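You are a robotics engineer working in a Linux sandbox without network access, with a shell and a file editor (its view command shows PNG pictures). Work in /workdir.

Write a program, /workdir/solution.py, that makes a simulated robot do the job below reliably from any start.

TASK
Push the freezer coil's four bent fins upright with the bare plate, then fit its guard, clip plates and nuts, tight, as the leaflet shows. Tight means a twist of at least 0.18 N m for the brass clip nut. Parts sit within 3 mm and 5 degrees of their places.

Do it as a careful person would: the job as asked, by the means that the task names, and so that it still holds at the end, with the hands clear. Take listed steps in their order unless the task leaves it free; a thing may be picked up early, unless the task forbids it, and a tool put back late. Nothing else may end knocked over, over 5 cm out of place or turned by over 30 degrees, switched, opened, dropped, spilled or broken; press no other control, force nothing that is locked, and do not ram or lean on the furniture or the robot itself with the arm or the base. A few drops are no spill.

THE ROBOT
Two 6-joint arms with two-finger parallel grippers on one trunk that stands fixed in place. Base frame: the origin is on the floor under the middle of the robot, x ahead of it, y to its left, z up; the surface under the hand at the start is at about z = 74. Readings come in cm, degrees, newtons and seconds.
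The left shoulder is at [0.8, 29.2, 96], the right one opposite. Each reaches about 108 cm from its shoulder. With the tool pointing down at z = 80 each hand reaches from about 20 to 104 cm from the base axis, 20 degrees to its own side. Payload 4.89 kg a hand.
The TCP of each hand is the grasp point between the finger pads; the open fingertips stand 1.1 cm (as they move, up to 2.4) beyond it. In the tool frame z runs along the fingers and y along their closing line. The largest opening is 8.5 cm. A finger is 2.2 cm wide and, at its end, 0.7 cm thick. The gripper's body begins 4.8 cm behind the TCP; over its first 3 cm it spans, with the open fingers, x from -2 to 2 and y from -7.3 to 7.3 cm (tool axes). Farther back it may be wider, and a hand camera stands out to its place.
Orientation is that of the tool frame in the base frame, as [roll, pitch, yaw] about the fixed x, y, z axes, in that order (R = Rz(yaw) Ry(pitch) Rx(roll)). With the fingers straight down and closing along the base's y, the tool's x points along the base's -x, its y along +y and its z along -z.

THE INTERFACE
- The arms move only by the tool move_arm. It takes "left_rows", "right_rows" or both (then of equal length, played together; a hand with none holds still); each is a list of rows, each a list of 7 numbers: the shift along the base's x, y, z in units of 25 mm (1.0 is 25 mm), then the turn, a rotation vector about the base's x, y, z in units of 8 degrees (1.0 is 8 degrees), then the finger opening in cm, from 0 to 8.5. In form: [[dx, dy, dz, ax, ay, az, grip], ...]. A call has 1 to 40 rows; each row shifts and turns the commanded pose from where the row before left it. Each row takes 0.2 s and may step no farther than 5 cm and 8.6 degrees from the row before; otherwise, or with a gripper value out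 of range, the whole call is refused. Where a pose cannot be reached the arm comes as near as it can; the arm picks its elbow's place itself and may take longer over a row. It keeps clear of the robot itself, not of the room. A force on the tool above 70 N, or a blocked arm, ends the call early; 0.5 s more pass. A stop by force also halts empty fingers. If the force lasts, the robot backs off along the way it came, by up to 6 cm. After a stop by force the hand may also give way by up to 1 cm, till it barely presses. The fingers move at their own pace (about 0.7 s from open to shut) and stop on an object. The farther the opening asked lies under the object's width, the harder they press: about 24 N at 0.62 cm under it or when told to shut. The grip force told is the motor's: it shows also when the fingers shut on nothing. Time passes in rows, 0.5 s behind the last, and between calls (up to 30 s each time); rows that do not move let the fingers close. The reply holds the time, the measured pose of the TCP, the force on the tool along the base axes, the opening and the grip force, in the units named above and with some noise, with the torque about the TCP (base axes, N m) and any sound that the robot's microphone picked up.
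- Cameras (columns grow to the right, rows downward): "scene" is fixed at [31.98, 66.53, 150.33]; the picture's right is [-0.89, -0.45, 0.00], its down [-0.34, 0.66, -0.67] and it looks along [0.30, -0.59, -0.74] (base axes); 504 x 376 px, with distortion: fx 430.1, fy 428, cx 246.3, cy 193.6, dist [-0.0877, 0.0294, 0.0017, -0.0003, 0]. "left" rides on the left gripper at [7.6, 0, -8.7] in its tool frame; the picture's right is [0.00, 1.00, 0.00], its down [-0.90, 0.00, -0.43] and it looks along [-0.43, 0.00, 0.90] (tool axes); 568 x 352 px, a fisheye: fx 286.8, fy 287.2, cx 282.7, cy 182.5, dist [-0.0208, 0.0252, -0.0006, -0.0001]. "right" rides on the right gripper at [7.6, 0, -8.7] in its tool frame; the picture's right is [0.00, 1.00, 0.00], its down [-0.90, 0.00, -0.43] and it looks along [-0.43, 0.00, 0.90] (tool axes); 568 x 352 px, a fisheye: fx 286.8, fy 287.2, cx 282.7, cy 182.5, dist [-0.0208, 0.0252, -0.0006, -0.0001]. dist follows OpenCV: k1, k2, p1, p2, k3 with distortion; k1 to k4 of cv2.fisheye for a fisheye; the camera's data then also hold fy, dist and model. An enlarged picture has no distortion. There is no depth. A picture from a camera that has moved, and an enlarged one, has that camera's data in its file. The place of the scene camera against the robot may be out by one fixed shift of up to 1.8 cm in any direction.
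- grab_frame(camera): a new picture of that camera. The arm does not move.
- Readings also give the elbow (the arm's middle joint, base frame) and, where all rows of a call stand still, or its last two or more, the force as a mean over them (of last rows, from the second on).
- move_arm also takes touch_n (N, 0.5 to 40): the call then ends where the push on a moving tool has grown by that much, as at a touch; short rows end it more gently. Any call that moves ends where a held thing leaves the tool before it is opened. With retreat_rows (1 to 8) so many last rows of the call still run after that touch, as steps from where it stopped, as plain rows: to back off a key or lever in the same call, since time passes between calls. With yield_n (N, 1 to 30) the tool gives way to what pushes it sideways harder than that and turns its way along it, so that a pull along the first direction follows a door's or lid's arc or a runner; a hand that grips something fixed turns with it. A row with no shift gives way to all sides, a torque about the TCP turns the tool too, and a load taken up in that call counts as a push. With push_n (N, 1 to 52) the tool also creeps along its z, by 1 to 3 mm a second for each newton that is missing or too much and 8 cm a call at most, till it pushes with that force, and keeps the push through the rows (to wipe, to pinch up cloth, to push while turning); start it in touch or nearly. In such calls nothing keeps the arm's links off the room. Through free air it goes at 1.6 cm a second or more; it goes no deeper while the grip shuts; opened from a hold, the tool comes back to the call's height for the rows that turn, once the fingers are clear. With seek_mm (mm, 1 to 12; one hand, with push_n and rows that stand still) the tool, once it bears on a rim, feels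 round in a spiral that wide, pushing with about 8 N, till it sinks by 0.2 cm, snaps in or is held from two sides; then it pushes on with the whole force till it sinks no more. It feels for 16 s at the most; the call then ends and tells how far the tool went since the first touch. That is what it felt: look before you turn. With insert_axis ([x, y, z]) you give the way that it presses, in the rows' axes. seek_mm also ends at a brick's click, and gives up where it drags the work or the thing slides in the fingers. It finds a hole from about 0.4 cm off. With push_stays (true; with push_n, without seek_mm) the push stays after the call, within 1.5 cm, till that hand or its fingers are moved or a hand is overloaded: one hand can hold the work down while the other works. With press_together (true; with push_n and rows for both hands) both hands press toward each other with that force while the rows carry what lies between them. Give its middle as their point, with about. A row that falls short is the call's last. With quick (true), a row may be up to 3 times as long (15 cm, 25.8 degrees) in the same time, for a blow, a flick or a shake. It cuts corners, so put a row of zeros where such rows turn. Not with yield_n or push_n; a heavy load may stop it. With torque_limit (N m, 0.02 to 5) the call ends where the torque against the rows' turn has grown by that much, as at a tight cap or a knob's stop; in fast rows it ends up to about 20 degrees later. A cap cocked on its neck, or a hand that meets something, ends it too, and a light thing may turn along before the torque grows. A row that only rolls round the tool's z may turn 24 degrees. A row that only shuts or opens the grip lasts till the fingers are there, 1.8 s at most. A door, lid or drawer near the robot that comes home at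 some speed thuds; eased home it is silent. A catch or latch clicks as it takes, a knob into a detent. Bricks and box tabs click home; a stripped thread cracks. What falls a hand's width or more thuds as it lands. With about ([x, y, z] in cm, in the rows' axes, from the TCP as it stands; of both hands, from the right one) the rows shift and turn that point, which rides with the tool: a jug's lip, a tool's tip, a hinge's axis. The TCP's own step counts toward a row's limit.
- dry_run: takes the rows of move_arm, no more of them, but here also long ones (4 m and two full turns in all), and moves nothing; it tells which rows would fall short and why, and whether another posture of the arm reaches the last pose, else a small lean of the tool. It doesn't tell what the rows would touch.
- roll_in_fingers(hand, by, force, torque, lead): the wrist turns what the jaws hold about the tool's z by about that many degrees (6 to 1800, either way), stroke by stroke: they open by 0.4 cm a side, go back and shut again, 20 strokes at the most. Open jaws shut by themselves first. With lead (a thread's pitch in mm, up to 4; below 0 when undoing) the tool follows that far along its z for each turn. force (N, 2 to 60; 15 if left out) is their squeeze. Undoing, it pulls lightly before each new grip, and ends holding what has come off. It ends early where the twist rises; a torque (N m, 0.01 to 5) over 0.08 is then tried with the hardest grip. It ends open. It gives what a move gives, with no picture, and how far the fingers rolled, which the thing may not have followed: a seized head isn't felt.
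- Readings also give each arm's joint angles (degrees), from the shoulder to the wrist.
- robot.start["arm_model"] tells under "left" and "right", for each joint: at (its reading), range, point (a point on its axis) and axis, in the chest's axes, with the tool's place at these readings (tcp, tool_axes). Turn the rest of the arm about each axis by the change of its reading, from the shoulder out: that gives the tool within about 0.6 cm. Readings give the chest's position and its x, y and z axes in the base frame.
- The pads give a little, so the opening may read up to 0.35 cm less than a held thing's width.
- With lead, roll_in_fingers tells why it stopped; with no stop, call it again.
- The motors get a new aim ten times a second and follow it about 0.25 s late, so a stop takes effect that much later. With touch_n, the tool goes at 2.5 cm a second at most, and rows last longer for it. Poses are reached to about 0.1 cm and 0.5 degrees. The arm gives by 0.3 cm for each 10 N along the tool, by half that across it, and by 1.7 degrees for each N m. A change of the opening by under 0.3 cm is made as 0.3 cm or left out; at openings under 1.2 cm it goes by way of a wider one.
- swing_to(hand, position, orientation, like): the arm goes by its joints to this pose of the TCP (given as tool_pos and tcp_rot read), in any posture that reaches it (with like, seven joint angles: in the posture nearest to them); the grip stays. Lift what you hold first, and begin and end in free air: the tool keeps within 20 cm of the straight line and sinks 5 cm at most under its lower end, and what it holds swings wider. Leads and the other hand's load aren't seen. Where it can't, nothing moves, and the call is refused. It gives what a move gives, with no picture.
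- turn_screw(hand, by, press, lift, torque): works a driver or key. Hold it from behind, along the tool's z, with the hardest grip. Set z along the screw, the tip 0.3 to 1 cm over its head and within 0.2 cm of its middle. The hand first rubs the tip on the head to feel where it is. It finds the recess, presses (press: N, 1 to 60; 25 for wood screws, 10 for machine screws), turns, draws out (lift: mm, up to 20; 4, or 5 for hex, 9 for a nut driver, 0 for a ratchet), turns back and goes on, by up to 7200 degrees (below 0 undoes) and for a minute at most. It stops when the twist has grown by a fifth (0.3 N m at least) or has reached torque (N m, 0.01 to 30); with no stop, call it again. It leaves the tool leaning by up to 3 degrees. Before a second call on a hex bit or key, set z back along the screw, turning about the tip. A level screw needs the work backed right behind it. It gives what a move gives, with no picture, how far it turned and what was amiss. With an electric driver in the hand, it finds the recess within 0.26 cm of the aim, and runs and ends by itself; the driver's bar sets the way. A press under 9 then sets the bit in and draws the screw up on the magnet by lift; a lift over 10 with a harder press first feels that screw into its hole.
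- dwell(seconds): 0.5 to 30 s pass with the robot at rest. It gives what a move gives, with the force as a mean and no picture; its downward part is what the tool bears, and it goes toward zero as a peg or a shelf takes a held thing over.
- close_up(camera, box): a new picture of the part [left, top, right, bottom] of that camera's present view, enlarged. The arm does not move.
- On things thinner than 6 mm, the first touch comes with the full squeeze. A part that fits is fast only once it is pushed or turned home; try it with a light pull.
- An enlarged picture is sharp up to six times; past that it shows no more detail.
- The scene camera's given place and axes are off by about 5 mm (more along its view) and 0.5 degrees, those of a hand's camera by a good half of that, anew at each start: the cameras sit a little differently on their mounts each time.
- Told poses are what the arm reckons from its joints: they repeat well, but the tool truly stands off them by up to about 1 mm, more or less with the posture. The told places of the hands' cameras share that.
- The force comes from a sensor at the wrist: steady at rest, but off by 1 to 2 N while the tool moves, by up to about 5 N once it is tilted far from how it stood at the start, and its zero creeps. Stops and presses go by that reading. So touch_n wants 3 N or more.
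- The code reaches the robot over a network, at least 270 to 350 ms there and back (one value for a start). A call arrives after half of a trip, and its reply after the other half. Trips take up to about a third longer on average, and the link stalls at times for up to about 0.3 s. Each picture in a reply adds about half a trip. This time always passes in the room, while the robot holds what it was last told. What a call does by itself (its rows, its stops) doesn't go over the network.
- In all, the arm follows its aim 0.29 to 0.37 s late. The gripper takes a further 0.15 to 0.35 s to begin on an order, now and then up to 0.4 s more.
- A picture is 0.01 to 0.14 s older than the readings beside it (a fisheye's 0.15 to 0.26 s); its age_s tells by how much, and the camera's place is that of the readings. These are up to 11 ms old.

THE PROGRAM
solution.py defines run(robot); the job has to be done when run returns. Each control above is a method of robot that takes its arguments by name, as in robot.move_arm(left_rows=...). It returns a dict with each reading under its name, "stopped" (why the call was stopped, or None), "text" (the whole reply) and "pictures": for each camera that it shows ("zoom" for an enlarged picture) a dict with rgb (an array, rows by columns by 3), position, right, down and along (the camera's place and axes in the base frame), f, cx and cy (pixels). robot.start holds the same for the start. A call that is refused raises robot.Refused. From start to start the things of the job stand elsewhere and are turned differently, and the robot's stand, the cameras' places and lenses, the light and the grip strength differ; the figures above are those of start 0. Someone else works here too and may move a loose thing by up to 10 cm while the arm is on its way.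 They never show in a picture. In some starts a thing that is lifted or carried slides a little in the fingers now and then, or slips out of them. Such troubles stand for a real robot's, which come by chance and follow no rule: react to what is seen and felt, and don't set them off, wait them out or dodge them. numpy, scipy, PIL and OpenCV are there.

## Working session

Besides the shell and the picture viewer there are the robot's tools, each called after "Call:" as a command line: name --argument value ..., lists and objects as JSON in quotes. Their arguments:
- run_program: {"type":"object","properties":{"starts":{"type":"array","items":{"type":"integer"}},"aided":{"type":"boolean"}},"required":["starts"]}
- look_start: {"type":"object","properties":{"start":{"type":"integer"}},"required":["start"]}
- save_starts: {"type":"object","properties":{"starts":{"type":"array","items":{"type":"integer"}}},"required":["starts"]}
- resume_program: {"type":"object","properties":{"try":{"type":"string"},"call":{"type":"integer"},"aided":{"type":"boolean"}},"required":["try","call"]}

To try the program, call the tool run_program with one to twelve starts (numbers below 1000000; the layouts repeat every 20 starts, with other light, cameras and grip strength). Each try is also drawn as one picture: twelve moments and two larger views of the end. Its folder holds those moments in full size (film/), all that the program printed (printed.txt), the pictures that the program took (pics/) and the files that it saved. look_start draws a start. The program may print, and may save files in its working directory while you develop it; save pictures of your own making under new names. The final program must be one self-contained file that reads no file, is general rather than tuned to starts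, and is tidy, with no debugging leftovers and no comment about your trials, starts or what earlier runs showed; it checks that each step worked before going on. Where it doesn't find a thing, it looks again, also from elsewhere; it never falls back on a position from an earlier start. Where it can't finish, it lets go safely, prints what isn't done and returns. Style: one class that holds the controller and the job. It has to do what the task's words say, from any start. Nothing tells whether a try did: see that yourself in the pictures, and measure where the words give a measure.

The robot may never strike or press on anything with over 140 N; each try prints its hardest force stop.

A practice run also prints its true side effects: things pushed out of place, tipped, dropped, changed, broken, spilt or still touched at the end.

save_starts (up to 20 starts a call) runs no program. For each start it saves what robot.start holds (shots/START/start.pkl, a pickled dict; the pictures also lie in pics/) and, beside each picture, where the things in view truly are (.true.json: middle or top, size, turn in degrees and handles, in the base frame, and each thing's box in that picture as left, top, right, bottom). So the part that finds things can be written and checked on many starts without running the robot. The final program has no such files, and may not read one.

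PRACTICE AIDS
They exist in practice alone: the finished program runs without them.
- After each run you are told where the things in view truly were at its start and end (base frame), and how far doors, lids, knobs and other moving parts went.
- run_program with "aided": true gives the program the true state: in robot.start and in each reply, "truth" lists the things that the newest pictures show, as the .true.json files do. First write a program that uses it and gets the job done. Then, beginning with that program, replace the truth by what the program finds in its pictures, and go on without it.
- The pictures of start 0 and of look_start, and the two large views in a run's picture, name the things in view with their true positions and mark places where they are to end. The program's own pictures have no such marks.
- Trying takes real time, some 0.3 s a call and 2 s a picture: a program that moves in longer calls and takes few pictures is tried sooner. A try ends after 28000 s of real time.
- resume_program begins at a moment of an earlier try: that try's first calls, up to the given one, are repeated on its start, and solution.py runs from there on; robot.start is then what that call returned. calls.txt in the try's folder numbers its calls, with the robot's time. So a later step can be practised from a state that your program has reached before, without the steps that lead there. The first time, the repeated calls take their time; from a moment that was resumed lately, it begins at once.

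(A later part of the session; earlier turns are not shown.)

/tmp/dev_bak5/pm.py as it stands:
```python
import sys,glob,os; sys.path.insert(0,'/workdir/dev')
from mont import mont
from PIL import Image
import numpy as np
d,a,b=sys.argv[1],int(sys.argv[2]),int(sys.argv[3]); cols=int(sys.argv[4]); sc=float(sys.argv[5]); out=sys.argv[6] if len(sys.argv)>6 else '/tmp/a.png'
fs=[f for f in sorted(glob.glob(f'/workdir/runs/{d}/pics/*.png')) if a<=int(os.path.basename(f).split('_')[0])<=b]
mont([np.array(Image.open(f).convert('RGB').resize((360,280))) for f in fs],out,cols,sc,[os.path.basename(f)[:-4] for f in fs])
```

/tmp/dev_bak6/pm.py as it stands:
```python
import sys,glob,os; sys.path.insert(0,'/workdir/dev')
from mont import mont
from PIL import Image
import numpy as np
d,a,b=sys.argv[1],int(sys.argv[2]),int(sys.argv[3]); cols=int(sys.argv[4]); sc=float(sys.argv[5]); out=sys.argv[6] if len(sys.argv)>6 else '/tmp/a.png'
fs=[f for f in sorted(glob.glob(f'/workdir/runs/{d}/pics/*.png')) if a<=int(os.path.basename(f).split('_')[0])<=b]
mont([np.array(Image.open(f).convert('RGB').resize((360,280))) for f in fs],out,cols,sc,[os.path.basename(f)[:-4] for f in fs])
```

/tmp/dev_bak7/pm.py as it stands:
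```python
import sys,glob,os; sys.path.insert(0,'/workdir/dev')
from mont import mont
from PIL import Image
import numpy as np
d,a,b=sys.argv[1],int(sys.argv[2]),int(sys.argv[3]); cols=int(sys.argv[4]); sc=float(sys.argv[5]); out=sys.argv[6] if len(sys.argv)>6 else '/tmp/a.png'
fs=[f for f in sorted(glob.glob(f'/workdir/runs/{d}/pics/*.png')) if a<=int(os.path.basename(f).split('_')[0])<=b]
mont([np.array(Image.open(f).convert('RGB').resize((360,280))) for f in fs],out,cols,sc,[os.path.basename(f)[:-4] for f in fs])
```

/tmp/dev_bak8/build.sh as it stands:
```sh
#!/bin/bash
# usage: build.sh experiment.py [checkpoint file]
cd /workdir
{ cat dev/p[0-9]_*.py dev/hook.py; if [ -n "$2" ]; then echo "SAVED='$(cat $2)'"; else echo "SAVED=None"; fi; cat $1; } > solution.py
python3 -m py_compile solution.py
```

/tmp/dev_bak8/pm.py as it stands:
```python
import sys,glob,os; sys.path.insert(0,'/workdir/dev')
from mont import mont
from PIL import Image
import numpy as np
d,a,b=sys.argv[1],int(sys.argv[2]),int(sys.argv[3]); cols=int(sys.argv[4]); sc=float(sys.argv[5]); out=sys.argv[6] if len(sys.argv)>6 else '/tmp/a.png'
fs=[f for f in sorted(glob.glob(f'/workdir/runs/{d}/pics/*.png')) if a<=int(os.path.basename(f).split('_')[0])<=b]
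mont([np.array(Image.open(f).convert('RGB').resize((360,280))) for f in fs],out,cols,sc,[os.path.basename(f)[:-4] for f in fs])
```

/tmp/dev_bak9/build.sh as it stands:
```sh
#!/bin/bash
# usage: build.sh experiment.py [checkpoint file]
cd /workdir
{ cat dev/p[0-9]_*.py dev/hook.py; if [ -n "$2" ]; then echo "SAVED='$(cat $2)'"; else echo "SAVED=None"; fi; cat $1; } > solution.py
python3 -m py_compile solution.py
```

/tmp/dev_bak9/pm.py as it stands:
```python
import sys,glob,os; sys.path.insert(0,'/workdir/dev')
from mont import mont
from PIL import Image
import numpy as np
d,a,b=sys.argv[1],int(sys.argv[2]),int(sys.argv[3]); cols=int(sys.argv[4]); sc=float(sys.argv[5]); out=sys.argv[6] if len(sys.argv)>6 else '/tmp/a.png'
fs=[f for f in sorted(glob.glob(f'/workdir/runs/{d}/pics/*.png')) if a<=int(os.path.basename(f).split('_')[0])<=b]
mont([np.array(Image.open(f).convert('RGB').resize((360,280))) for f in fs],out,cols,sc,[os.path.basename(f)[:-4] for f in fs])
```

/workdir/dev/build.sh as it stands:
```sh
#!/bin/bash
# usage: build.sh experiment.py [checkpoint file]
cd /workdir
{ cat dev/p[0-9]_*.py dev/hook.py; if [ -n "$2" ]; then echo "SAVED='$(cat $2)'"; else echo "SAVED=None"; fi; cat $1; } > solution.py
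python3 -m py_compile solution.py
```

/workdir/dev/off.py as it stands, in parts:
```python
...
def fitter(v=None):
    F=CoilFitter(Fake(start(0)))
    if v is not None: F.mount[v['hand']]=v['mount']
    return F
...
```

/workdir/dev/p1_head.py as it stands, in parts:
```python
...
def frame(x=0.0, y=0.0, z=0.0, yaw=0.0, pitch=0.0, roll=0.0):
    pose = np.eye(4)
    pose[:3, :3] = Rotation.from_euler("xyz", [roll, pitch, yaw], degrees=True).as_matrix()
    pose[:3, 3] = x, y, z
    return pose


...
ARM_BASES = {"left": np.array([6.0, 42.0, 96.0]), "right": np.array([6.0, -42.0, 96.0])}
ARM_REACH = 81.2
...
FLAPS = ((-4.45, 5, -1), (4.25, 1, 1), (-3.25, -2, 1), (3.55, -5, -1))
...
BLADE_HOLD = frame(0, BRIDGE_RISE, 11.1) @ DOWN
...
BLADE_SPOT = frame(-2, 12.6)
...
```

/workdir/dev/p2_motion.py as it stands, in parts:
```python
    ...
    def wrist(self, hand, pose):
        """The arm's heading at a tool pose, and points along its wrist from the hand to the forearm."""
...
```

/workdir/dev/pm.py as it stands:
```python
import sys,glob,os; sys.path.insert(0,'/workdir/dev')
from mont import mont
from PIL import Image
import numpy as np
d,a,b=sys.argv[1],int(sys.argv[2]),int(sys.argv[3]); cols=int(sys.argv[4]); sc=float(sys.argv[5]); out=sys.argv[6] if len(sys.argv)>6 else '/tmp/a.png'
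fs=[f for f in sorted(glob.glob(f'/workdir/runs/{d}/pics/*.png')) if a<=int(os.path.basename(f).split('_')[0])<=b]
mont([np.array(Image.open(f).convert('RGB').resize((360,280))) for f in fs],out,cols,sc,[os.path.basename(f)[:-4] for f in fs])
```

Call:
run_program --starts '[623,624,625,626,627,628,629,630,631,632,633,635]'

```text
start 623: the program ran to its end; ended at 2010 s after 521 calls; force stops 0; side effects: none; picture: runs/049_start623/film.png
truly, at the start (base frame, cm): wire guard middle [70.3, 33.4, 76.2], turned 82.0 degrees; padded clip plate middle [76.3, -21.5, 78.0], turned 4.0 degrees; padded clip plate middle [76.8, -30.5, 78.0], turned 4.0 degrees; brass clip nut middle [68.4, -26.9, 75.7], turned -3.0 degrees; brass clip nut middle [61.6, -34.8, 75.7], turned 48.0 degrees; first bent freezer fin middle [67.2, 4.2, 80.7], turned to 22.0 degrees (shut 0.0, open 33.0); standing bare plate middle [62.3, -31.1, 82.1], turned 94.0 degrees; third bent freezer fin middle [68.8, -2.1, 80.7], turned to 22.0 degrees (shut 0.0, open 33.0); second bent freezer fin middle [76.1, 1.3, 80.7], turned to 22.0 degrees (shut 0.0, open 33.0); freezer coil middle [71.9, -0.2, 78.9], turned -86.0 degrees; folded work shirt middle [75.9, -57.5, 76.9], turned -85.0 degrees; fourth bent freezer fin middle [75.8, -5.3, 80.7], turned to 22.0 degrees (shut 0.0, open 33.0); folded work shirt middle [77.6, -56.9, 74.9], turned -88.0 degrees; green kit board middle [69.4, -0.4, 76.2], turned -86.0 degrees
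truly, at the end (base frame, cm): wire guard middle [71.7, -0.2, 83.2], turned -87.0 degrees; padded clip plate middle [67.9, 11.9, 82.2], turned 4.0 degrees; padded clip plate middle [69.4, -12.9, 82.2], turned 4.0 degrees; brass clip nut middle [65.0, 11.7, 82.9], turned -4.0 degrees; brass clip nut middle [66.5, -13.0, 82.9], turned -56.0 degrees; standing bare plate middle [62.3, -31.0, 82.1], turned 94.0 degrees
truly, parts that move: first bent freezer fin turns from 0 (shut) to 33 (open) degrees: 22 at the start, 0 to 22 on the way, 0 at the end; third bent freezer fin turns from 0 (shut) to 33 (open) degrees: 22 at the start, -0.1 to 22 on the way, -0.1 at the end; second bent freezer fin turns from 0 (shut) to 33 (open) degrees: 22 at the start, 0 to 22 on the way, 0 at the end; fourth bent freezer fin turns from 0 (shut) to 33 (open) degrees: 22 at the start, -0.1 to 22 on the way, -0.1 at the end
Mishap: the bare plate slipped out of the fingers.
The job is done.

start 624: the program ran to its end; ended at 1377 s after 434 calls; force stops 0; side effects: none; picture: runs/049_start624/film.png
truly, at the start (base frame, cm): wire guard middle [48.1, 23.8, 76.2], turned -1.0 degrees; padded clip plate middle [53.0, -24.3, 78.0], turned -1.0 degrees; padded clip plate middle [52.9, -33.3, 78.0], turned -1.0 degrees; brass clip nut middle [58.2, -37.3, 75.7], turned -171.0 degrees; brass clip nut middle [35.2, -15.9, 75.7], turned -40.0 degrees; second bent freezer fin middle [54.5, -1.5, 80.7], turned to 22.0 degrees (shut 0.0, open 33.0); fourth bent freezer fin middle [53.8, -8.2, 80.7], turned to 22.0 degrees (shut 0.0, open 33.0); first bent freezer fin middle [45.9, 1.9, 80.7], turned to 22.0 degrees (shut 0.0, open 33.0); third bent freezer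 fin middle [47.0, -4.5, 80.7], turned to 22.0 degrees (shut 0.0, open 33.0); freezer coil middle [50.3, -2.8, 78.9], turned -91.0 degrees; freezer coil leaflet middle [75.8, 1.7, 87.3], turned -89.0 degrees; green kit board middle [47.8, -2.8, 76.2], turned -91.0 degrees; folded work shirt middle [49.9, -60.2, 76.9], turned -89.0 degrees; folded work shirt middle [51.6, -59.7, 74.9], turned -92.0 degrees; standing bare plate middle [38.4, -32.8, 82.1], turned 89.0 degrees
truly, at the end (base frame, cm): wire guard middle [50.2, -2.7, 83.2], turned -91.0 degrees; padded clip plate middle [47.3, 9.7, 82.2], turned -1.0 degrees; padded clip plate middle [46.9, -15.1, 82.2], turned -1.0 degrees; brass clip nut middle [44.0, -15.1, 82.9], turned -136.0 degrees; brass clip nut middle [44.3, 9.7, 82.9], turned -75.0 degrees; standing bare plate middle [38.5, -32.9, 82.1], turned 89.0 degrees; folded work shirt middle [49.9, -60.2, 76.9], turned -89.0 degrees; folded work shirt middle [51.6, -59.7, 74.9], turned -92.0 degrees; short return bend middle [64.0, 50.7, 76.7], turned -91.0 degrees; short return bend middle [64.1, 58.3, 76.7], turned -91.0 degrees; short return bend middle [69.5, 50.7, 76.7], turned -91.0 degrees
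truly, parts that move: second bent freezer fin turns from 0 (shut) to 33 (open) degrees: 22 at the start, -0.8 to 22 on the way, -0.8 at the end; fourth bent freezer fin turns from 0 (shut) to 33 (open) degrees: 22 at the start, 0.2 to 22 on the way, 0.2 at the end; first bent freezer fin turns from 0 (shut) to 33 (open) degrees: 22 at the start, -1 to 22 on the way, -1 at the end; third bent freezer fin turns from 0 (shut) to 33 (open) degrees: 22 at the start, 0.2 to 22 on the way, 0.2 at the end
The job is done.

start 625: the program ran to its end; ended at 1293 s after 409 calls; force stops 0; side effects: none; picture: runs/049_start625/film.png
truly, at the start (base frame, cm): wire guard middle [57.8, 27.4, 76.2], turned -7.0 degrees; padded clip plate middle [57.3, -21.0, 78.0], turned -7.0 degrees; padded clip plate middle [56.2, -29.9, 78.0], turned -7.0 degrees; brass clip nut middle [39.7, 6.0, 75.2], turned 72.0 degrees; brass clip nut middle [39.2, -22.6, 75.7], turned -117.0 degrees; first bent freezer fin middle [53.2, 5.9, 80.7], turned to 22.0 degrees (shut 0.0, open 33.0); second bent freezer fin middle [61.4, 1.5, 80.7], turned to 22.0 degrees (shut 0.0, open 33.0); third bent freezer fin middle [53.6, -0.5, 80.7], turned to 22.0 degrees (shut 0.0, open 33.0); freezer coil middle [57.0, 0.7, 78.9], turned -97.0 degrees; fourth bent freezer fin middle [59.8, -5.0, 80.7], turned to 22.0 degrees (shut 0.0, open 33.0); standing bare plate middle [41.8, -27.8, 82.1], turned 83.0 degrees; green kit board middle [54.5, 1.0, 76.2], turned -97.0 degrees; freezer coil leaflet middle [84.5, -0.2, 87.3], turned -95.0 degrees; folded work shirt middle [50.2, -56.3, 76.9], turned -96.0 degrees; folded work shirt middle [52.0, -56.0, 74.9], turned -99.0 degrees
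truly, at the end (base frame, cm): wire guard middle [56.9, 0.8, 83.2], turned -97.0 degrees; padded clip plate middle [55.3, 13.5, 82.2], turned -6.0 degrees; padded clip plate middle [52.2, -11.2, 82.2], turned -6.0 degrees; brass clip nut middle [52.4, 13.8, 82.9], turned 55.0 degrees; brass clip nut middle [49.4, -10.8, 82.9], turned 163.0 degrees; standing bare plate middle [41.8, -27.8, 82.1], turned 83.0 degrees; folded work shirt middle [50.2, -56.3, 76.9], turned -96.0 degrees; folded work shirt middle [52.0, -56.0, 74.9], turned -99.0 degrees
truly, parts that move: first bent freezer fin turns from 0 (shut) to 33 (open) degrees: 22 at the start, 0 to 22 on the way, 0 at the end; second bent freezer fin turns from 0 (shut) to 33 (open) degrees: 22 at the start, 0.1 to 22 on the way, 0.1 at the end; third bent freezer fin turns from 0 (shut) to 33 (open) degrees: 22 at the start, -0.8 to 22 on the way, -0.8 at the end; fourth bent freezer fin turns from 0 (shut) to 33 (open) degrees: 22 at the start, -0.9 to 22 on the way, -0.9 at the end
The job is done.

start 626: the program ran to its end; ended at 1636 s after 510 calls; force stops 0; side effects: none; picture: runs/049_start626/film.png
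truly, at the start (base frame, cm): wire guard middle [51.2, 27.9, 76.2], turned 12.0 degrees; padded clip plate middle [66.4, -18.1, 78.0], turned 12.0 degrees; padded clip plate middle [68.2, -26.9, 78.0], turned 12.0 degrees; brass clip nut middle [70.4, -22.4, 75.7], turned 13.0 degrees; brass clip nut middle [78.6, -27.2, 75.0], turned -130.0 degrees; standing bare plate middle [54.0, -29.5, 82.1], turned 102.0 degrees; first bent freezer fin middle [53.8, 6.0, 80.7], turned to 22.0 degrees (shut 0.0, open 33.0); second bent freezer fin middle [63.0, 4.5, 80.7], turned to 22.0 degrees (shut 0.0, open 33.0); third bent freezer fin middle [56.2, 0.0, 80.7], turned to 22.0 degrees (shut 0.0, open 33.0); freezer coil middle [59.1, 2.4, 78.9], turned -78.0 degrees; fourth bent freezer fin middle [63.6, -2.1, 80.7], turned to 22.0 degrees (shut 0.0, open 33.0); folded work shirt middle [71.1, -53.8, 76.9], turned -77.0 degrees; folded work shirt middle [72.7, -52.9, 74.9], turned -80.0 degrees; green kit board middle [56.6, 1.8, 76.2], turned -78.0 degrees; freezer coil leaflet middle [84.8, 3.4, 87.3], turned -84.0 degrees
truly, at the end (base frame, cm): wire guard middle [59.1, 2.3, 83.2], turned -78.0 degrees; padded clip plate middle [53.5, 13.8, 82.2], turned 12.0 degrees; padded clip plate middle [58.5, -10.5, 82.2], turned 12.0 degrees; brass clip nut middle [50.6, 13.2, 82.9], turned 47.0 degrees; brass clip nut middle [55.6, -11.1, 82.9], turned -111.0 degrees; standing bare plate middle [53.9, -29.6, 82.1], turned 102.0 degrees; short return bend middle [60.9, 57.6, 76.7], turned -78.0 degrees; short return bend middle [59.4, 65.0, 76.7], turned -78.0 degrees; short return bend middle [66.3, 58.7, 76.7], turned -78.0 degrees; short return bend middle [64.8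, 66.1, 76.7], turned -78.0 degrees
truly, parts that move: first bent freezer fin turns from 0 (shut) to 33 (open) degrees: 22 at the start, -0.1 to 22 on the way, -0.1 at the end; second bent freezer fin turns from 0 (shut) to 33 (open) degrees: 22 at the start, 0 to 22 on the way, 0 at the end; third bent freezer fin turns from 0 (shut) to 33 (open) degrees: 22 at the start, -0.4 to 22 on the way, -0.4 at the end; fourth bent freezer fin turns from 0 (shut) to 33 (open) degrees: 22 at the start, -0.4 to 22 on the way, -0.4 at the end
Mishap: a part slipped out of the fingers.
The job is done.

start 627: the program ran to its end; ended at 1458 s after 460 calls; force stops 0; side effects: none; picture: runs/049_start627/film.png
truly, at the start (base frame, cm): wire guard middle [43.3, 54.4, 76.2], turned 7.0 degrees; padded clip plate middle [51.3, -0.1, 78.0], turned 9.0 degrees; padded clip plate middle [52.6, -9.0, 78.0], turned 9.0 degrees; brass clip nut middle [33.9, -7.1, 75.7], turned 84.0 degrees; brass clip nut middle [28.0, 4.3, 75.3], turned 102.0 degrees; second bent freezer fin middle [49.0, 22.6, 80.7], turned to 22.0 degrees (shut 0.0, open 33.0); first bent freezer fin middle [39.9, 24.6, 80.7], turned to 22.0 degrees (shut 0.0, open 33.0); fourth bent freezer fin middle [49.4, 16.0, 80.7], turned to 22.0 degrees (shut 0.0, open 33.0); third bent freezer fin middle [42.1, 18.5, 80.7], turned to 22.0 degrees (shut 0.0, open 33.0); freezer coil middle [45.0, 20.7, 78.9], turned -81.0 degrees; standing bare plate middle [38.3, -10.9, 82.1], turned 99.0 degrees; freezer coil leaflet middle [73.2, 20.9, 87.3], turned -78.0 degrees; green kit board middle [42.6, 20.3, 76.2], turned -81.0 degrees; folded work shirt middle [54.1, -36.0, 76.9], turned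 -80.0 degrees; folded work shirt middle [55.7, -35.3, 74.9], turned -83.0 degrees; blue work shirt middle [94.2, -13.4, 77.5], its own corners (two of the hem, then the upper outer ends) [[95.1, 0.8, 74.2], [97.4, -21.4, 74.1], [100.7, -13.3, 74.2], [92.1, -4.9, 77.9]], the middle of its top edge [98.5, -9.3, 76.6], 15% lying open
truly, at the end (base frame, cm): wire guard middle [45.0, 20.6, 83.2], turned -81.0 degrees; padded clip plate middle [40.0, 32.5, 82.2], turned 8.0 degrees; padded clip plate middle [43.8, 7.8, 82.2], turned 9.0 degrees; brass clip nut middle [40.9, 7.5, 82.9], turned 84.0 degrees; brass clip nut middle [37.1, 32.0, 82.9], turned 145.0 degrees; standing bare plate middle [38.2, -10.9, 82.1], turned 99.0 degrees; short return bend middle [49.7, 75.7, 76.7], turned -81.0 degrees; folded work shirt middle [54.1, -36.0, 76.9], turned -80.0 degrees; short return bend middle [48.6, 83.2, 76.7], turned -81.0 degrees; short return bend middle [55.2, 76.5, 76.7], turned -81.0 degrees; folded work shirt middle [55.7, -35.3, 74.9], turned -83.0 degrees; short return bend middle [54.0, 84.1, 76.7], turned -81.0 degrees; tall crossover bend middle [60.0, 81.1, 77.6], turned -81.0 degrees; collared gas stub middle [65.9, 79.0, 77.4], turned 99.0 degrees; necked liquid stub middle [65.0, 84.9, 77.1], turned 99.0 degrees
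truly, parts that move: second bent freezer fin turns from 0 (shut) to 33 (open) degrees: 22 at the start, -0.2 to 22 on the way, -0.2 at the end; first bent freezer fin turns from 0 (shut) to 33 (open) degrees: 22 at the start, -0.2 to 22 on the way, -0.2 at the end; fourth bent freezer fin turns from 0 (shut) to 33 (open) degrees: 22 at the start, -0 to 22 on the way, -0 at the end; third bent freezer fin turns from 0 (shut) to 33 (open) degrees: 22 at the start, -0.1 to 22 on the way, -0.1 at the end
Mishap: the fingers missed the nut.
The job is done.

start 628: the program ran to its end; ended at 2318 s after 817 calls; force stops 0; side effects: none; picture: runs/049_start628/film.png
truly, at the start (base frame, cm): wire guard middle [80.6, 28.1, 76.2], turned -13.0 degrees; padded clip plate middle [74.9, -20.0, 78.0], turned -13.0 degrees; padded clip plate middle [72.8, -28.7, 78.0], turned -13.0 degrees; brass clip nut middle [70.0, -32.6, 75.7], turned -153.0 degrees; brass clip nut middle [58.5, -8.8, 75.7], turned 50.0 degrees; standing bare plate middle [58.8, -25.1, 82.1], turned 77.0 degrees; first bent freezer fin middle [73.7, 7.2, 80.7], turned to 22.0 degrees (shut 0.0, open 33.0); third bent freezer fin middle [73.4, 0.8, 80.7], turned to 22.0 degrees (shut 0.0, open 33.0); second bent freezer fin middle [81.4, 2.0, 80.7], turned to 22.0 degrees (shut 0.0, open 33.0); freezer coil middle [76.9, 1.7, 78.9], turned -103.0 degrees; folded work shirt middle [64.0, -54.3, 76.9], turned -102.0 degrees; folded work shirt middle [65.8, -54.2, 74.9], turned -105.0 degrees; fourth bent freezer fin middle [79.2, -4.3, 80.7], turned to 22.0 degrees (shut 0.0, open 33.0); green kit board middle [74.5, 2.2, 76.2], turned -103.0 degrees
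truly, at the end (base frame, cm): wire guard middle [76.9, 1.7, 83.2], turned -103.0 degrees; padded clip plate middle [76.6, 14.5, 82.2], turned -13.0 degrees; padded clip plate middle [70.9, -9.7, 82.2], turned -13.0 degrees; brass clip nut middle [68.1, -9.0, 82.9], turned 160.0 degrees; brass clip nut middle [73.8, 15.1, 82.9], turned 9.0 degrees; standing bare plate middle [58.8, -25.1, 82.1], turned 77.0 degrees; folded work shirt middle [64.0, -54.3, 76.9], turned -102.0 degrees; folded work shirt middle [65.8, -54.2, 74.9], turned -105.0 degrees
truly, parts that move: first bent freezer fin turns from 0 (shut) to 33 (open) degrees: 22 at the start, -0.1 to 22 on the way, -0.1 at the end; third bent freezer fin turns from 0 (shut) to 33 (open) degrees: 22 at the start, -0.5 to 22 on the way, -0.5 at the end; second bent freezer fin turns from 0 (shut) to 33 (open) degrees: 22 at the start, -0.3 to 22 on the way, -0.3 at the end; fourth bent freezer fin turns from 0 (shut) to 33 (open) degrees: 22 at the start, -0.9 to 22 on the way, -0.9 at the end
Mishap: the right hand did not arrive (out of reach).
Mishap: the right hand did not arrive (out of reach).
Mishap: the bare plate did not go back into its slot.
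The job is done.

start 629: the program ran to its end; ended at 1208 s after 383 calls; force stops 0; side effects: none; picture: runs/049_start629/film.png
truly, at the start (base frame, cm): wire guard middle [61.0, 30.6, 76.2], turned 88.0 degrees; padded clip plate middle [63.1, -24.6, 78.0], turned -6.0 degrees; padded clip plate middle [62.1, -33.6, 78.0], turned -6.0 degrees; brass clip nut middle [45.5, -3.8, 75.7], turned 101.0 degrees; brass clip nut middle [48.6, 1.4, 75.7], turned 7.0 degrees; standing bare plate middle [47.8, -31.7, 82.1], turned 84.0 degrees; fourth bent freezer fin middle [65.4, -8.6, 80.7], turned to 22.0 degrees (shut 0.0, open 33.0); first bent freezer fin middle [58.5, 2.2, 80.7], turned to 22.0 degrees (shut 0.0, open 33.0); third bent freezer fin middle [59.0, -4.3, 80.7], turned to 22.0 degrees (shut 0.0, open 33.0); second bent freezer fin middle [66.8, -2.1, 80.7], turned to 22.0 degrees (shut 0.0, open 33.0); freezer coil middle [62.4, -2.9, 78.9], turned -96.0 degrees; folded work shirt middle [56.6, -60.0, 76.9], turned -95.0 degrees; green kit board middle [60.0, -2.7, 76.2], turned -96.0 degrees; folded work shirt middle [58.4, -59.7, 74.9], turned -98.0 degrees
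truly, at the end (base frame, cm): wire guard middle [62.5, -2.9, 83.2], turned -96.0 degrees; padded clip plate middle [60.5, 9.8, 82.2], turned -6.0 degrees; padded clip plate middle [57.9, -14.9, 82.2], turned -6.0 degrees; brass clip nut middle [55.0, -14.6, 82.9], turned 62.0 degrees; brass clip nut middle [57.7, 10.1, 82.9], turned -7.0 degrees; standing bare plate middle [47.8, -31.6, 82.1], turned 84.0 degrees; folded work shirt middle [56.6, -60.0, 76.9], turned -95.0 degrees; folded work shirt middle [58.4, -59.7, 74.9], turned -98.0 degrees
truly, parts that move: fourth bent freezer fin turns from 0 (shut) to 33 (open) degrees: 22 at the start, -0.5 to 22 on the way, -0.5 at the end; first bent freezer fin turns from 0 (shut) to 33 (open) degrees: 22 at the start, 0 to 22 on the way, -0 at the end; third bent freezer fin turns from 0 (shut) to 33 (open) degrees: 22 at the start, -0.9 to 22 on the way, -0.9 at the end; second bent freezer fin turns from 0 (shut) to 33 (open) degrees: 22 at the start, 0.1 to 22 on the way, 0.1 at the end
The job is done.

start 630: the program ran to its end; ended at 1280 s after 386 calls; force stops 0; side effects: none; picture: runs/049_start630/film.png
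truly, at the start (base frame, cm): wire guard middle [46.1, 46.3, 76.2], turned 115.0 degrees; padded clip plate middle [49.8, -11.3, 78.0], turned -3.0 degrees; padded clip plate middle [49.4, -20.2, 78.0], turned -3.0 degrees; brass clip nut middle [33.0, 4.3, 75.7], turned -74.0 degrees; brass clip nut middle [50.4, -15.2, 75.7], turned -94.0 degrees; standing bare plate middle [34.9, -19.2, 82.1], turned 87.0 degrees; freezer coil leaflet middle [74.1, 12.3, 87.3], turned -88.0 degrees; second bent freezer fin middle [52.2, 11.5, 80.7], turned to 22.0 degrees (shut 0.0, open 33.0); first bent freezer fin middle [43.6, 15.3, 80.7], turned to 22.0 degrees (shut 0.0, open 33.0); folded work shirt middle [45.4, -47.0, 76.9], turned -92.0 degrees; fourth bent freezer fin middle [51.1, 4.9, 80.7], turned to 22.0 degrees (shut 0.0, open 33.0); folded work shirt middle [47.2, -46.6, 74.9], turned -94.0 degrees; freezer coil middle [47.9, 10.4, 78.9], turned -93.0 degrees; third bent freezer fin middle [44.5, 8.8, 80.7], turned to 22.0 degrees (shut 0.0, open 33.0); short return bend middle [68.9, 63.1, 76.7], turned -93.0 degrees; short return bend middle [63.4, 63.4, 76.7], turned -93.0 degrees
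truly, at the end (base frame, cm): wire guard middle [47.8, 10.3, 83.2], turned -92.0 degrees; padded clip plate middle [45.3, 22.8, 82.2], turned -2.0 degrees; padded clip plate middle [44.0, -2.0, 82.2], turned -3.0 degrees; brass clip nut middle [42.3, 23.0, 82.9], turned -88.0 degrees; brass clip nut middle [41.1, -1.8, 82.9], turned -176.0 degrees; standing bare plate middle [35.0, -19.2, 82.1], turned 87.0 degrees; folded work shirt middle [45.4, -47.0, 76.9], turned -92.0 degrees; folded work shirt middle [47.2, -46.6, 74.9], turned -94.0 degrees; short return bend middle [63.4, 63.4, 76.7], turned -93.0 degrees; short return bend middle [63.8, 71.0, 76.7], turned -93.0 degrees; short return bend middle [68.9, 63.1, 76.7], turned -93.0 degrees
truly, parts that move: second bent freezer fin turns from 0 (shut) to 33 (open) degrees: 22 at the start, 0.1 to 22 on the way, 0.1 at the end; first bent freezer fin turns from 0 (shut) to 33 (open) degrees: 22 at the start, 0.1 to 22 on the way, 0.1 at the end; fourth bent freezer fin turns from 0 (shut) to 33 (open) degrees: 22 at the start, -0.1 to 22 on the way, -0.1 at the end; third bent freezer fin turns from 0 (shut) to 33 (open) degrees: 22 at the start, -0.8 to 22 on the way, -0.8 at the end
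The job is done.

start 631: the program ran to its end; ended at 1259 s after 387 calls; force stops 0; side effects: none; picture: runs/049_start631/film.png
truly, at the start (base frame, cm): wire guard middle [51.3, 26.4, 76.2], turned -9.0 degrees; padded clip plate middle [49.5, -21.9, 78.0], turned -9.0 degrees; padded clip plate middle [48.1, -30.8, 78.0], turned -9.0 degrees; brass clip nut middle [48.1, -35.5, 75.7], turned 117.0 degrees; brass clip nut middle [33.3, 3.0, 75.7], turned -36.0 degrees; second bent freezer fin middle [54.2, 0.4, 80.7], turned to 22.0 degrees (shut 0.0, open 33.0); first bent freezer fin middle [46.1, 5.1, 80.7], turned to 22.0 degrees (shut 0.0, open 33.0); third bent freezer fin middle [46.3, -1.4, 80.7], turned to 22.0 degrees (shut 0.0, open 33.0); folded work shirt middle [41.4, -57.0, 76.9], turned -98.0 degrees; fourth bent freezer fin middle [52.5, -6.0, 80.7], turned to 22.0 degrees (shut 0.0, open 33.0); folded work shirt middle [43.2, -56.8, 74.9], turned -100.0 degrees; freezer coil middle [49.8, -0.2, 78.9], turned -99.0 degrees; freezer coil leaflet middle [77.6, -1.1, 87.3], turned -101.0 degrees; green kit board middle [47.3, 0.1, 76.2], turned -99.0 degrees; standing bare plate middle [33.8, -28.3, 82.1], turned 81.0 degrees; blue work shirt middle [86.5, -47.5, 77.5], its own corners (two of the hem, then the upper outer ends) [[91.6, -34.2, 74.2], [87.1, -56.0, 74.1], [92.7, -49.3, 74.2], [87.0, -38.7, 77.9]], the middle of its top edge [91.8, -44.8, 76.6], 15% lying open
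truly, at the end (base frame, cm): wire guard middle [49.8, -0.2, 83.2], turned -99.0 degrees; padded clip plate middle [48.6, 12.5, 82.2], turned -9.0 degrees; padded clip plate middle [44.8, -12.0, 82.2], turned -9.0 degrees; brass clip nut middle [41.8, -11.6, 82.9], turned 104.0 degrees; brass clip nut middle [45.6, 12.9, 82.9], turned -98.0 degrees; folded work shirt middle [41.4, -57.0, 76.9], turned -98.0 degrees; standing bare plate middle [33.8, -28.3, 82.1], turned 81.0 degrees; folded work shirt middle [43.2, -56.8, 74.9], turned -100.0 degrees
truly, parts that move: second bent freezer fin turns from 0 (shut) to 33 (open) degrees: 22 at the start, -0.1 to 22 on the way, -0.1 at the end; first bent freezer fin turns from 0 (shut) to 33 (open) degrees: 22 at the start, -0.5 to 22 on the way, -0.5 at the end; third bent freezer fin turns from 0 (shut) to 33 (open) degrees: 22 at the start, -0.2 to 22 on the way, -0.2 at the end; fourth bent freezer fin turns from 0 (shut) to 33 (open) degrees: 22 at the start, -0.1 to 22 on the way, -0.1 at the end
The job is done.

start 632: the program ran to its end; ended at 1376 s after 433 calls; force stops 0; side effects: none; picture: runs/049_start632/film.png
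truly, at the start (base frame, cm): wire guard middle [71.7, 30.2, 76.2], turned 176.0 degrees; padded clip plate middle [66.4, -20.8, 78.0], turned -14.0 degrees; padded clip plate middle [64.3, -29.5, 78.0], turned -14.0 degrees; brass clip nut middle [72.2, -26.4, 75.7], turned -129.0 degrees; brass clip nut middle [63.5, -24.5, 75.7], turned -113.0 degrees; first bent freezer fin middle [65.4, 6.4, 80.7], turned to 22.0 degrees (shut 0.0, open 33.0); third bent freezer fin middle [65.1, -0.1, 80.7], turned to 22.0 degrees (shut 0.0, open 33.0); freezer coil middle [68.6, 0.8, 78.9], turned -104.0 degrees; second bent freezer fin middle [73.1, 1.1, 80.7], turned to 22.0 degrees (shut 0.0, open 33.0); fourth bent freezer fin middle [70.8, -5.2, 80.7], turned to 22.0 degrees (shut 0.0, open 33.0); green kit board middle [66.2, 1.4, 76.2], turned -104.0 degrees; standing bare plate middle [50.3, -25.8, 82.1], turned 76.0 degrees; folded work shirt middle [55.3, -55.0, 76.9], turned -102.0 degrees; folded work shirt middle [57.1, -55.0, 74.9], turned -105.0 degrees
truly, at the end (base frame, cm): wire guard middle [68.5, 0.9, 83.2], turned 76.0 degrees; padded clip plate middle [68.5, 13.6, 82.2], turned -14.0 degrees; padded clip plate middle [62.6, -10.5, 82.2], turned -14.0 degrees; brass clip nut middle [59.7, -9.8, 82.9], turned 170.0 degrees; brass clip nut middle [65.6, 14.3, 82.9], turned -157.0 degrees; standing bare plate middle [50.3, -25.8, 82.1], turned 76.0 degrees; folded work shirt middle [55.3, -55.0, 76.9], turned -102.0 degrees; folded work shirt middle [57.1, -55.0, 74.9], turned -105.0 degrees
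truly, parts that move: first bent freezer fin turns from 0 (shut) to 33 (open) degrees: 22 at the start, 0 to 22 on the way, 0 at the end; third bent freezer fin turns from 0 (shut) to 33 (open) degrees: 22 at the start, -0.8 to 22 on the way, -0.8 at the end; second bent freezer fin turns from 0 (shut) to 33 (open) degrees: 22 at the start, 0.1 to 22 on the way, 0.1 at the end; fourth bent freezer fin turns from 0 (shut) to 33 (open) degrees: 22 at the start, -0.8 to 22 on the way, -0.8 at the end
Mishap: the guard met something above its place.
The job is done.

start 633: the program ran to its end; ended at 1212 s after 394 calls; force stops 0; side effects: none; picture: runs/049_start633/film.png
truly, at the start (base frame, cm): wire guard middle [49.2, 17.7, 76.2], turned -8.0 degrees; padded clip plate middle [48.1, -30.7, 78.0], turned -8.0 degrees; padded clip plate middle [46.8, -39.6, 78.0], turned -8.0 degrees; brass clip nut middle [54.9, -35.4, 75.7], turned 87.0 degrees; brass clip nut middle [43.8, -44.2, 75.7], turned -8.0 degrees; folded work shirt middle [40.5, -65.9, 76.9], turned -97.0 degrees; second bent freezer fin middle [52.4, -8.3, 80.7], turned to 22.0 degrees (shut 0.0, open 33.0); folded work shirt middle [42.3, -65.6, 74.9], turned -99.0 degrees; fourth bent freezer fin middle [50.8, -14.7, 80.7], turned to 22.0 degrees (shut 0.0, open 33.0); first bent freezer fin middle [44.3, -3.7, 80.7], turned to 22.0 degrees (shut 0.0, open 33.0); third bent freezer fin middle [44.6, -10.2, 80.7], turned to 22.0 degrees (shut 0.0, open 33.0); freezer coil middle [48.1, -9.0, 78.9], turned -98.0 degrees; freezer coil leaflet middle [73.8, -15.9, 87.3], turned -92.0 degrees; standing bare plate middle [32.5, -37.3, 82.1], turned 82.0 degrees; green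 kit board middle [45.6, -8.6, 76.2], turned -98.0 degrees; blue work shirt middle [85.4, -55.7, 77.5], its own corners (two of the hem, then the upper outer ends) [[90.3, -42.4, 74.2], [86.1, -64.2, 74.1], [91.7, -57.4, 74.2], [85.8, -46.9, 77.9]], the middle of its top edge [90.7, -53.0, 76.6], 15% lying open
truly, at the end (base frame, cm): wire guard middle [48.1, -9.0, 83.2], turned -98.0 degrees; padded clip plate middle [46.6, 3.6, 82.2], turned -8.0 degrees; padded clip plate middle [43.3, -20.9, 82.2], turned -8.0 degrees; brass clip nut middle [43.6, 4.1, 82.9], turned 107.0 degrees; brass clip nut middle [40.3, -20.5, 82.9], turned 0.0 degrees; folded work shirt middle [40.5, -65.9, 76.9], turned -97.0 degrees; standing bare plate middle [32.5, -37.3, 82.1], turned 82.0 degrees; folded work shirt middle [42.3, -65.6, 74.9], turned -99.0 degrees; short return bend middle [68.3, 42.4, 76.7], turned -98.0 degrees
truly, parts that move: second bent freezer fin turns from 0 (shut) to 33 (open) degrees: 22 at the start, -0.3 to 22 on the way, -0.3 at the end; fourth bent freezer fin turns from 0 (shut) to 33 (open) degrees: 22 at the start, 0 to 22 on the way, -0 at the end; first bent freezer fin turns from 0 (shut) to 33 (open) degrees: 22 at the start, -0.5 to 22 on the way, -0.5 at the end; third bent freezer fin turns from 0 (shut) to 33 (open) degrees: 22 at the start, -0.2 to 22 on the way, -0.2 at the end
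The job is done.

start 635: the program ran to its end; ended at 1537 s after 497 calls; force stops 0; side effects: none; picture: runs/049_start635/film.png
truly, at the start (base frame, cm): wire guard middle [52.1, 28.6, 76.2], turned 68.0 degrees; padded clip plate middle [72.2, -22.7, 78.0], turned 14.0 degrees; padded clip plate middle [74.4, -31.4, 78.0], turned 14.0 degrees; brass clip nut middle [72.6, -27.2, 75.7], turned -159.0 degrees; brass clip nut middle [46.7, -9.3, 75.3], turned -80.0 degrees; standing bare plate middle [60.2, -34.6, 82.1], turned 104.0 degrees; first bent freezer fin middle [58.7, 1.0, 80.7], turned to 22.0 degrees (shut 0.0, open 33.0); folded work shirt middle [78.2, -58.2, 76.9], turned -75.0 degrees; second bent freezer fin middle [68.0, -0.2, 80.7], turned to 22.0 degrees (shut 0.0, open 33.0); third bent freezer fin middle [61.4, -4.9, 80.7], turned to 22.0 degrees (shut 0.0, open 33.0); folded work shirt middle [79.7, -57.3, 74.9], turned -78.0 degrees; freezer coil middle [64.2, -2.5, 78.9], turned -76.0 degrees; fourth bent freezer fin middle [68.9, -6.8, 80.7], turned to 22.0 degrees (shut 0.0, open 33.0); green kit board middle [61.8, -3.1, 76.2], turned -76.0 degrees; freezer coil leaflet middle [88.4, 2.0, 87.3], turned -79.0 degrees
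truly, at the end (base frame, cm): wire guard middle [64.1, -2.5, 83.2], turned -76.0 degrees; padded clip plate middle [58.2, 8.8, 82.2], turned 14.0 degrees; padded clip plate middle [64.0, -15.4, 82.2], turned 14.0 degrees; brass clip nut middle [61.2, -16.0, 82.9], turned -151.0 degrees; brass clip nut middle [55.3, 8.1, 82.9], turned 80.0 degrees; standing bare plate middle [60.2, -34.6, 82.1], turned 104.0 degrees; short return bend middle [64.0, 52.7, 76.7], turned -76.0 degrees; short return bend middle [62.2, 60.1, 76.7], turned -76.0 degrees
truly, parts that move: first bent freezer fin turns from 0 (shut) to 33 (open) degrees: 22 at the start, -0.6 to 22 on the way, -0.6 at the end; second bent freezer fin turns from 0 (shut) to 33 (open) degrees: 22 at the start, -0.2 to 22 on the way, -0.2 at the end; third bent freezer fin turns from 0 (shut) to 33 (open) degrees: 22 at the start, -0.4 to 22 on the way, -0.4 at the end; fourth bent freezer fin turns from 0 (shut) to 33 (open) degrees: 22 at the start, -0.2 to 22 on the way, -0.2 at the end
The job is done.
```

```bash
cd /workdir && python3 - <<'EOF'
import glob,os,json
d='049_start628'
pics=sorted(glob.glob(f'runs/{d}/pics/*_zoom.png'))
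calls=[l.split()[:2] for l in open(f'runs/{d}/calls.txt') if 'close_up' in l]
print(len(pics),len(calls))
print(' '.join(f"{os.path.basename(p)[:3]}:{c[0]}" for p,c in list(zip(pics,calls))[14:70]))
EOF
python3 dev/pm.py 049_start628 60 600 9 0.42
```

```text
157 157
060:47 064:50 069:54 074:58 088:69 096:75 097:76 111:87 112:88 142:113 146:117 150:120 152:122 155:125 159:128 166:134 170:138 179:146 184:150 187:153 189:155 191:157 195:160 202:167 207:171 208:172 220:183 224:187 236:198 243:204 244:205 256:216 257:217 269:228 270:229 282:240 283:241 310:266 314:270 318:273 321:276 323:278 326:281 333:287 337:291 345:299 350:303 353:306 356:309 358:311 361:314 369:321 374:326 375:327 485:433 489:437
```

View /tmp/a.png

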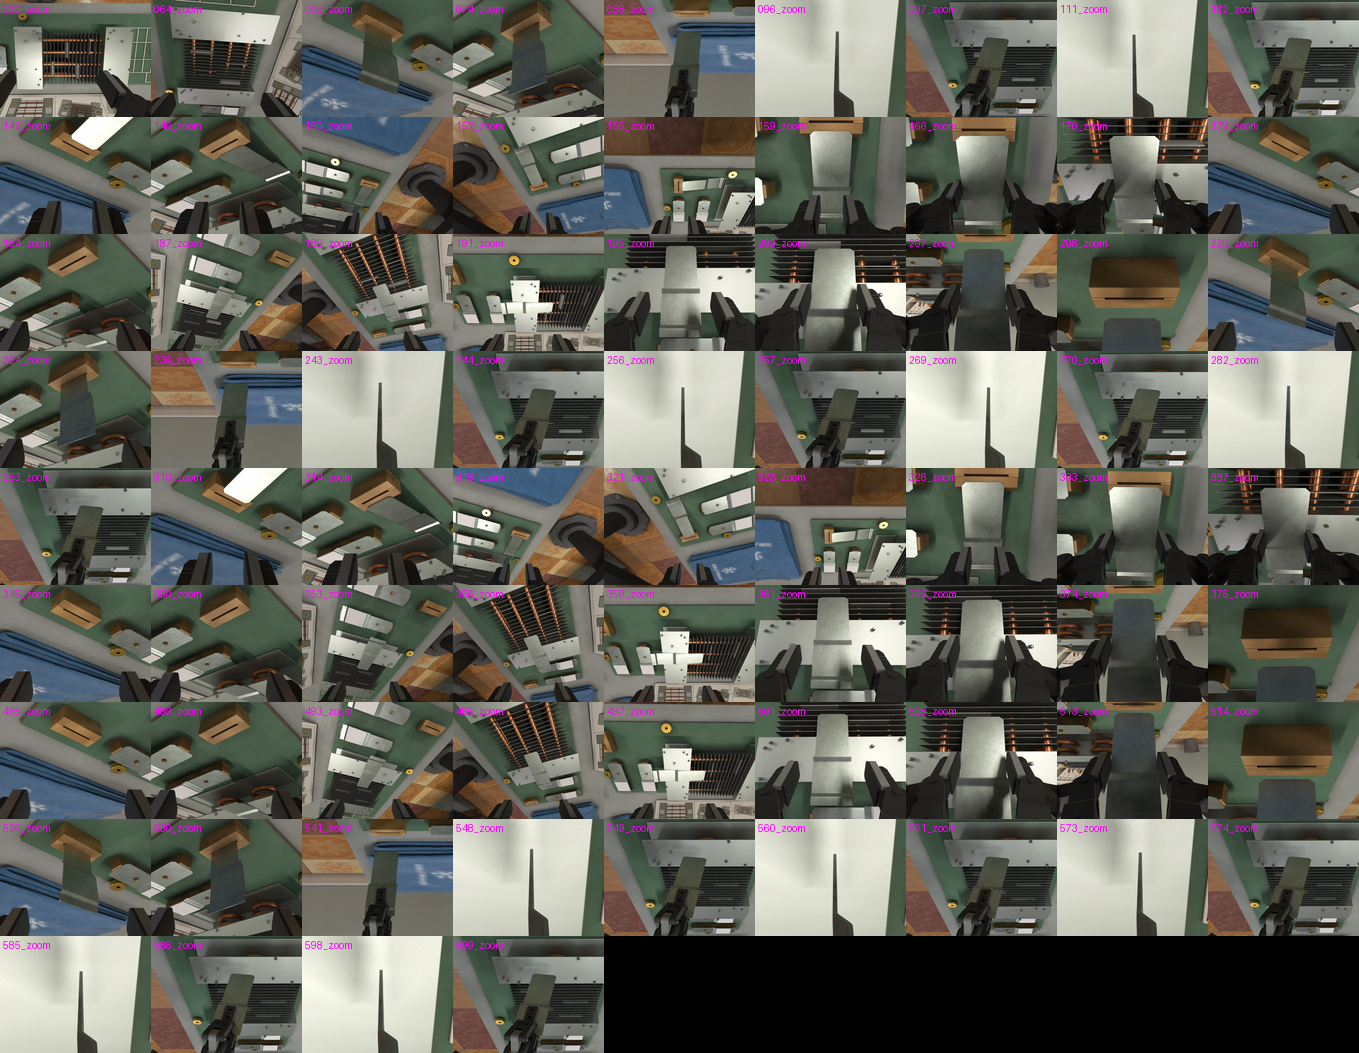

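```bash
cd /workdir && printf '\ndef run(robot): dev_run(robot,last=3)\n' > /tmp/l3.py && dev/build.sh /tmp/l3.py && cat > /tmp/rr.py <<'EOF'
exec(open('/workdir/dev/off.py').read())
F=fitter()
for name,c in (('8',frame(76.9,1.7,81.9,-13)),('14',frame(76.3,-4,81.9,-11)),('7',frame(45,20.7,81.9,9)),('3',frame(71.9,-.2,81.9,4))):
    d=lambda p: round(norm(F.wrist('right',p)[1][-1]-ARM_BASES['right'])-ARM_REACH,1)
    print(name,[d(c@BLADE_SPOT@frame(z=z)@BLADE_HOLD) for z in (0,0.9,2.5,5.5)],d(c@BLADE_SPOT@frame(z=2.2,pitch=-10,roll=8)@BLADE_HOLD),[d(c@frame(x-np.sign(x)*a,y,0.9)@BLADE_HOLD) for x,y,s in FLAPS for a in (5.2,1.4)])
EOF
python3 /tmp/rr.py | sed 's/np.float64//g'
```

```text
8 [(2.2), (2.4), (2.8), (3.7)] -5.3 [(-1.4), (-3.9), (-5.4), (-2.8), (-5.4), (-8.1), (-9.9), (-7.2)]
14 [(-2.0), (-1.8), (-1.3), (-0.4)] -9.5 [(-5.0), (-7.7), (-8.8), (-6.0), (-8.5), (-11.3), (-13.0), (-10.0)]
7 [(-6.3), (-6.0), (-5.5), (-4.5)] -13.5 [(-10.4), (-12.6), (-14.4), (-12.0), (-14.7), (-17.1), (-19.1), (-16.7)]
3 [(-5.9), (-5.6), (-5.1), (-4.1)] -13.5 [(-7.5), (-10.6), (-10.9), (-7.7), (-9.8), (-13.1), (-14.2), (-10.9)]
```

Call:
run_program --starts '[628]'

```text
start 628: the program ran to its end; ended at 397 s after 151 calls; force stops 0; side effects: none; picture: runs/050_start628/film.png
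truly, at the start (base frame, cm): wire guard middle [80.6, 28.1, 76.2], turned -13.0 degrees; padded clip plate middle [74.9, -20.0, 78.0], turned -13.0 degrees; padded clip plate middle [72.8, -28.7, 78.0], turned -13.0 degrees; brass clip nut middle [70.0, -32.6, 75.7], turned -153.0 degrees; brass clip nut middle [58.5, -8.8, 75.7], turned 50.0 degrees; standing bare plate middle [58.8, -25.1, 82.1], turned 77.0 degrees; first bent freezer fin middle [73.7, 7.2, 80.7], turned to 22.0 degrees (shut 0.0, open 33.0); third bent freezer fin middle [73.4, 0.8, 80.7], turned to 22.0 degrees (shut 0.0, open 33.0); second bent freezer fin middle [81.4, 2.0, 80.7], turned to 22.0 degrees (shut 0.0, open 33.0); freezer coil middle [76.9, 1.7, 78.9], turned -103.0 degrees; folded work shirt middle [64.0, -54.3, 76.9], turned -102.0 degrees; folded work shirt middle [65.8, -54.2, 74.9], turned -105.0 degrees; fourth bent freezer fin middle [79.2, -4.3, 80.7], turned to 22.0 degrees (shut 0.0, open 33.0); green kit board middle [74.5, 2.2, 76.2], turned -103.0 degrees
truly, at the end (base frame, cm): wire guard middle [80.6, 28.1, 76.2], turned -13.0 degrees; padded clip plate middle [74.9, -20.0, 78.0], turned -13.0 degrees; padded clip plate middle [72.8, -28.7, 78.0], turned -13.0 degrees; brass clip nut middle [70.0, -32.6, 75.7], turned -153.0 degrees; brass clip nut middle [58.5, -8.8, 75.7], turned 50.0 degrees; standing bare plate middle [58.7, -25.0, 82.1], turned 77.0 degrees; folded work shirt middle [64.0, -54.3, 76.9], turned -102.0 degrees; folded work shirt middle [65.8, -54.2, 74.9], turned -105.0 degrees
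truly, parts that move: first bent freezer fin turns from 0 (shut) to 33 (open) degrees: 22 at the start, -0.5 to 22 on the way, -0.5 at the end; third bent freezer fin turns from 0 (shut) to 33 (open) degrees: 22 at the start, 0.1 to 22 on the way, 0.1 at the end; second bent freezer fin turns from 0 (shut) to 33 (open) degrees: 22 at the start, -0.2 to 22 on the way, -0.2 at the end; fourth bent freezer fin turns from 0 (shut) to 33 (open) degrees: 22 at the start, 0.1 to 22 on the way, 0.1 at the end
STOP
151 396.3
```

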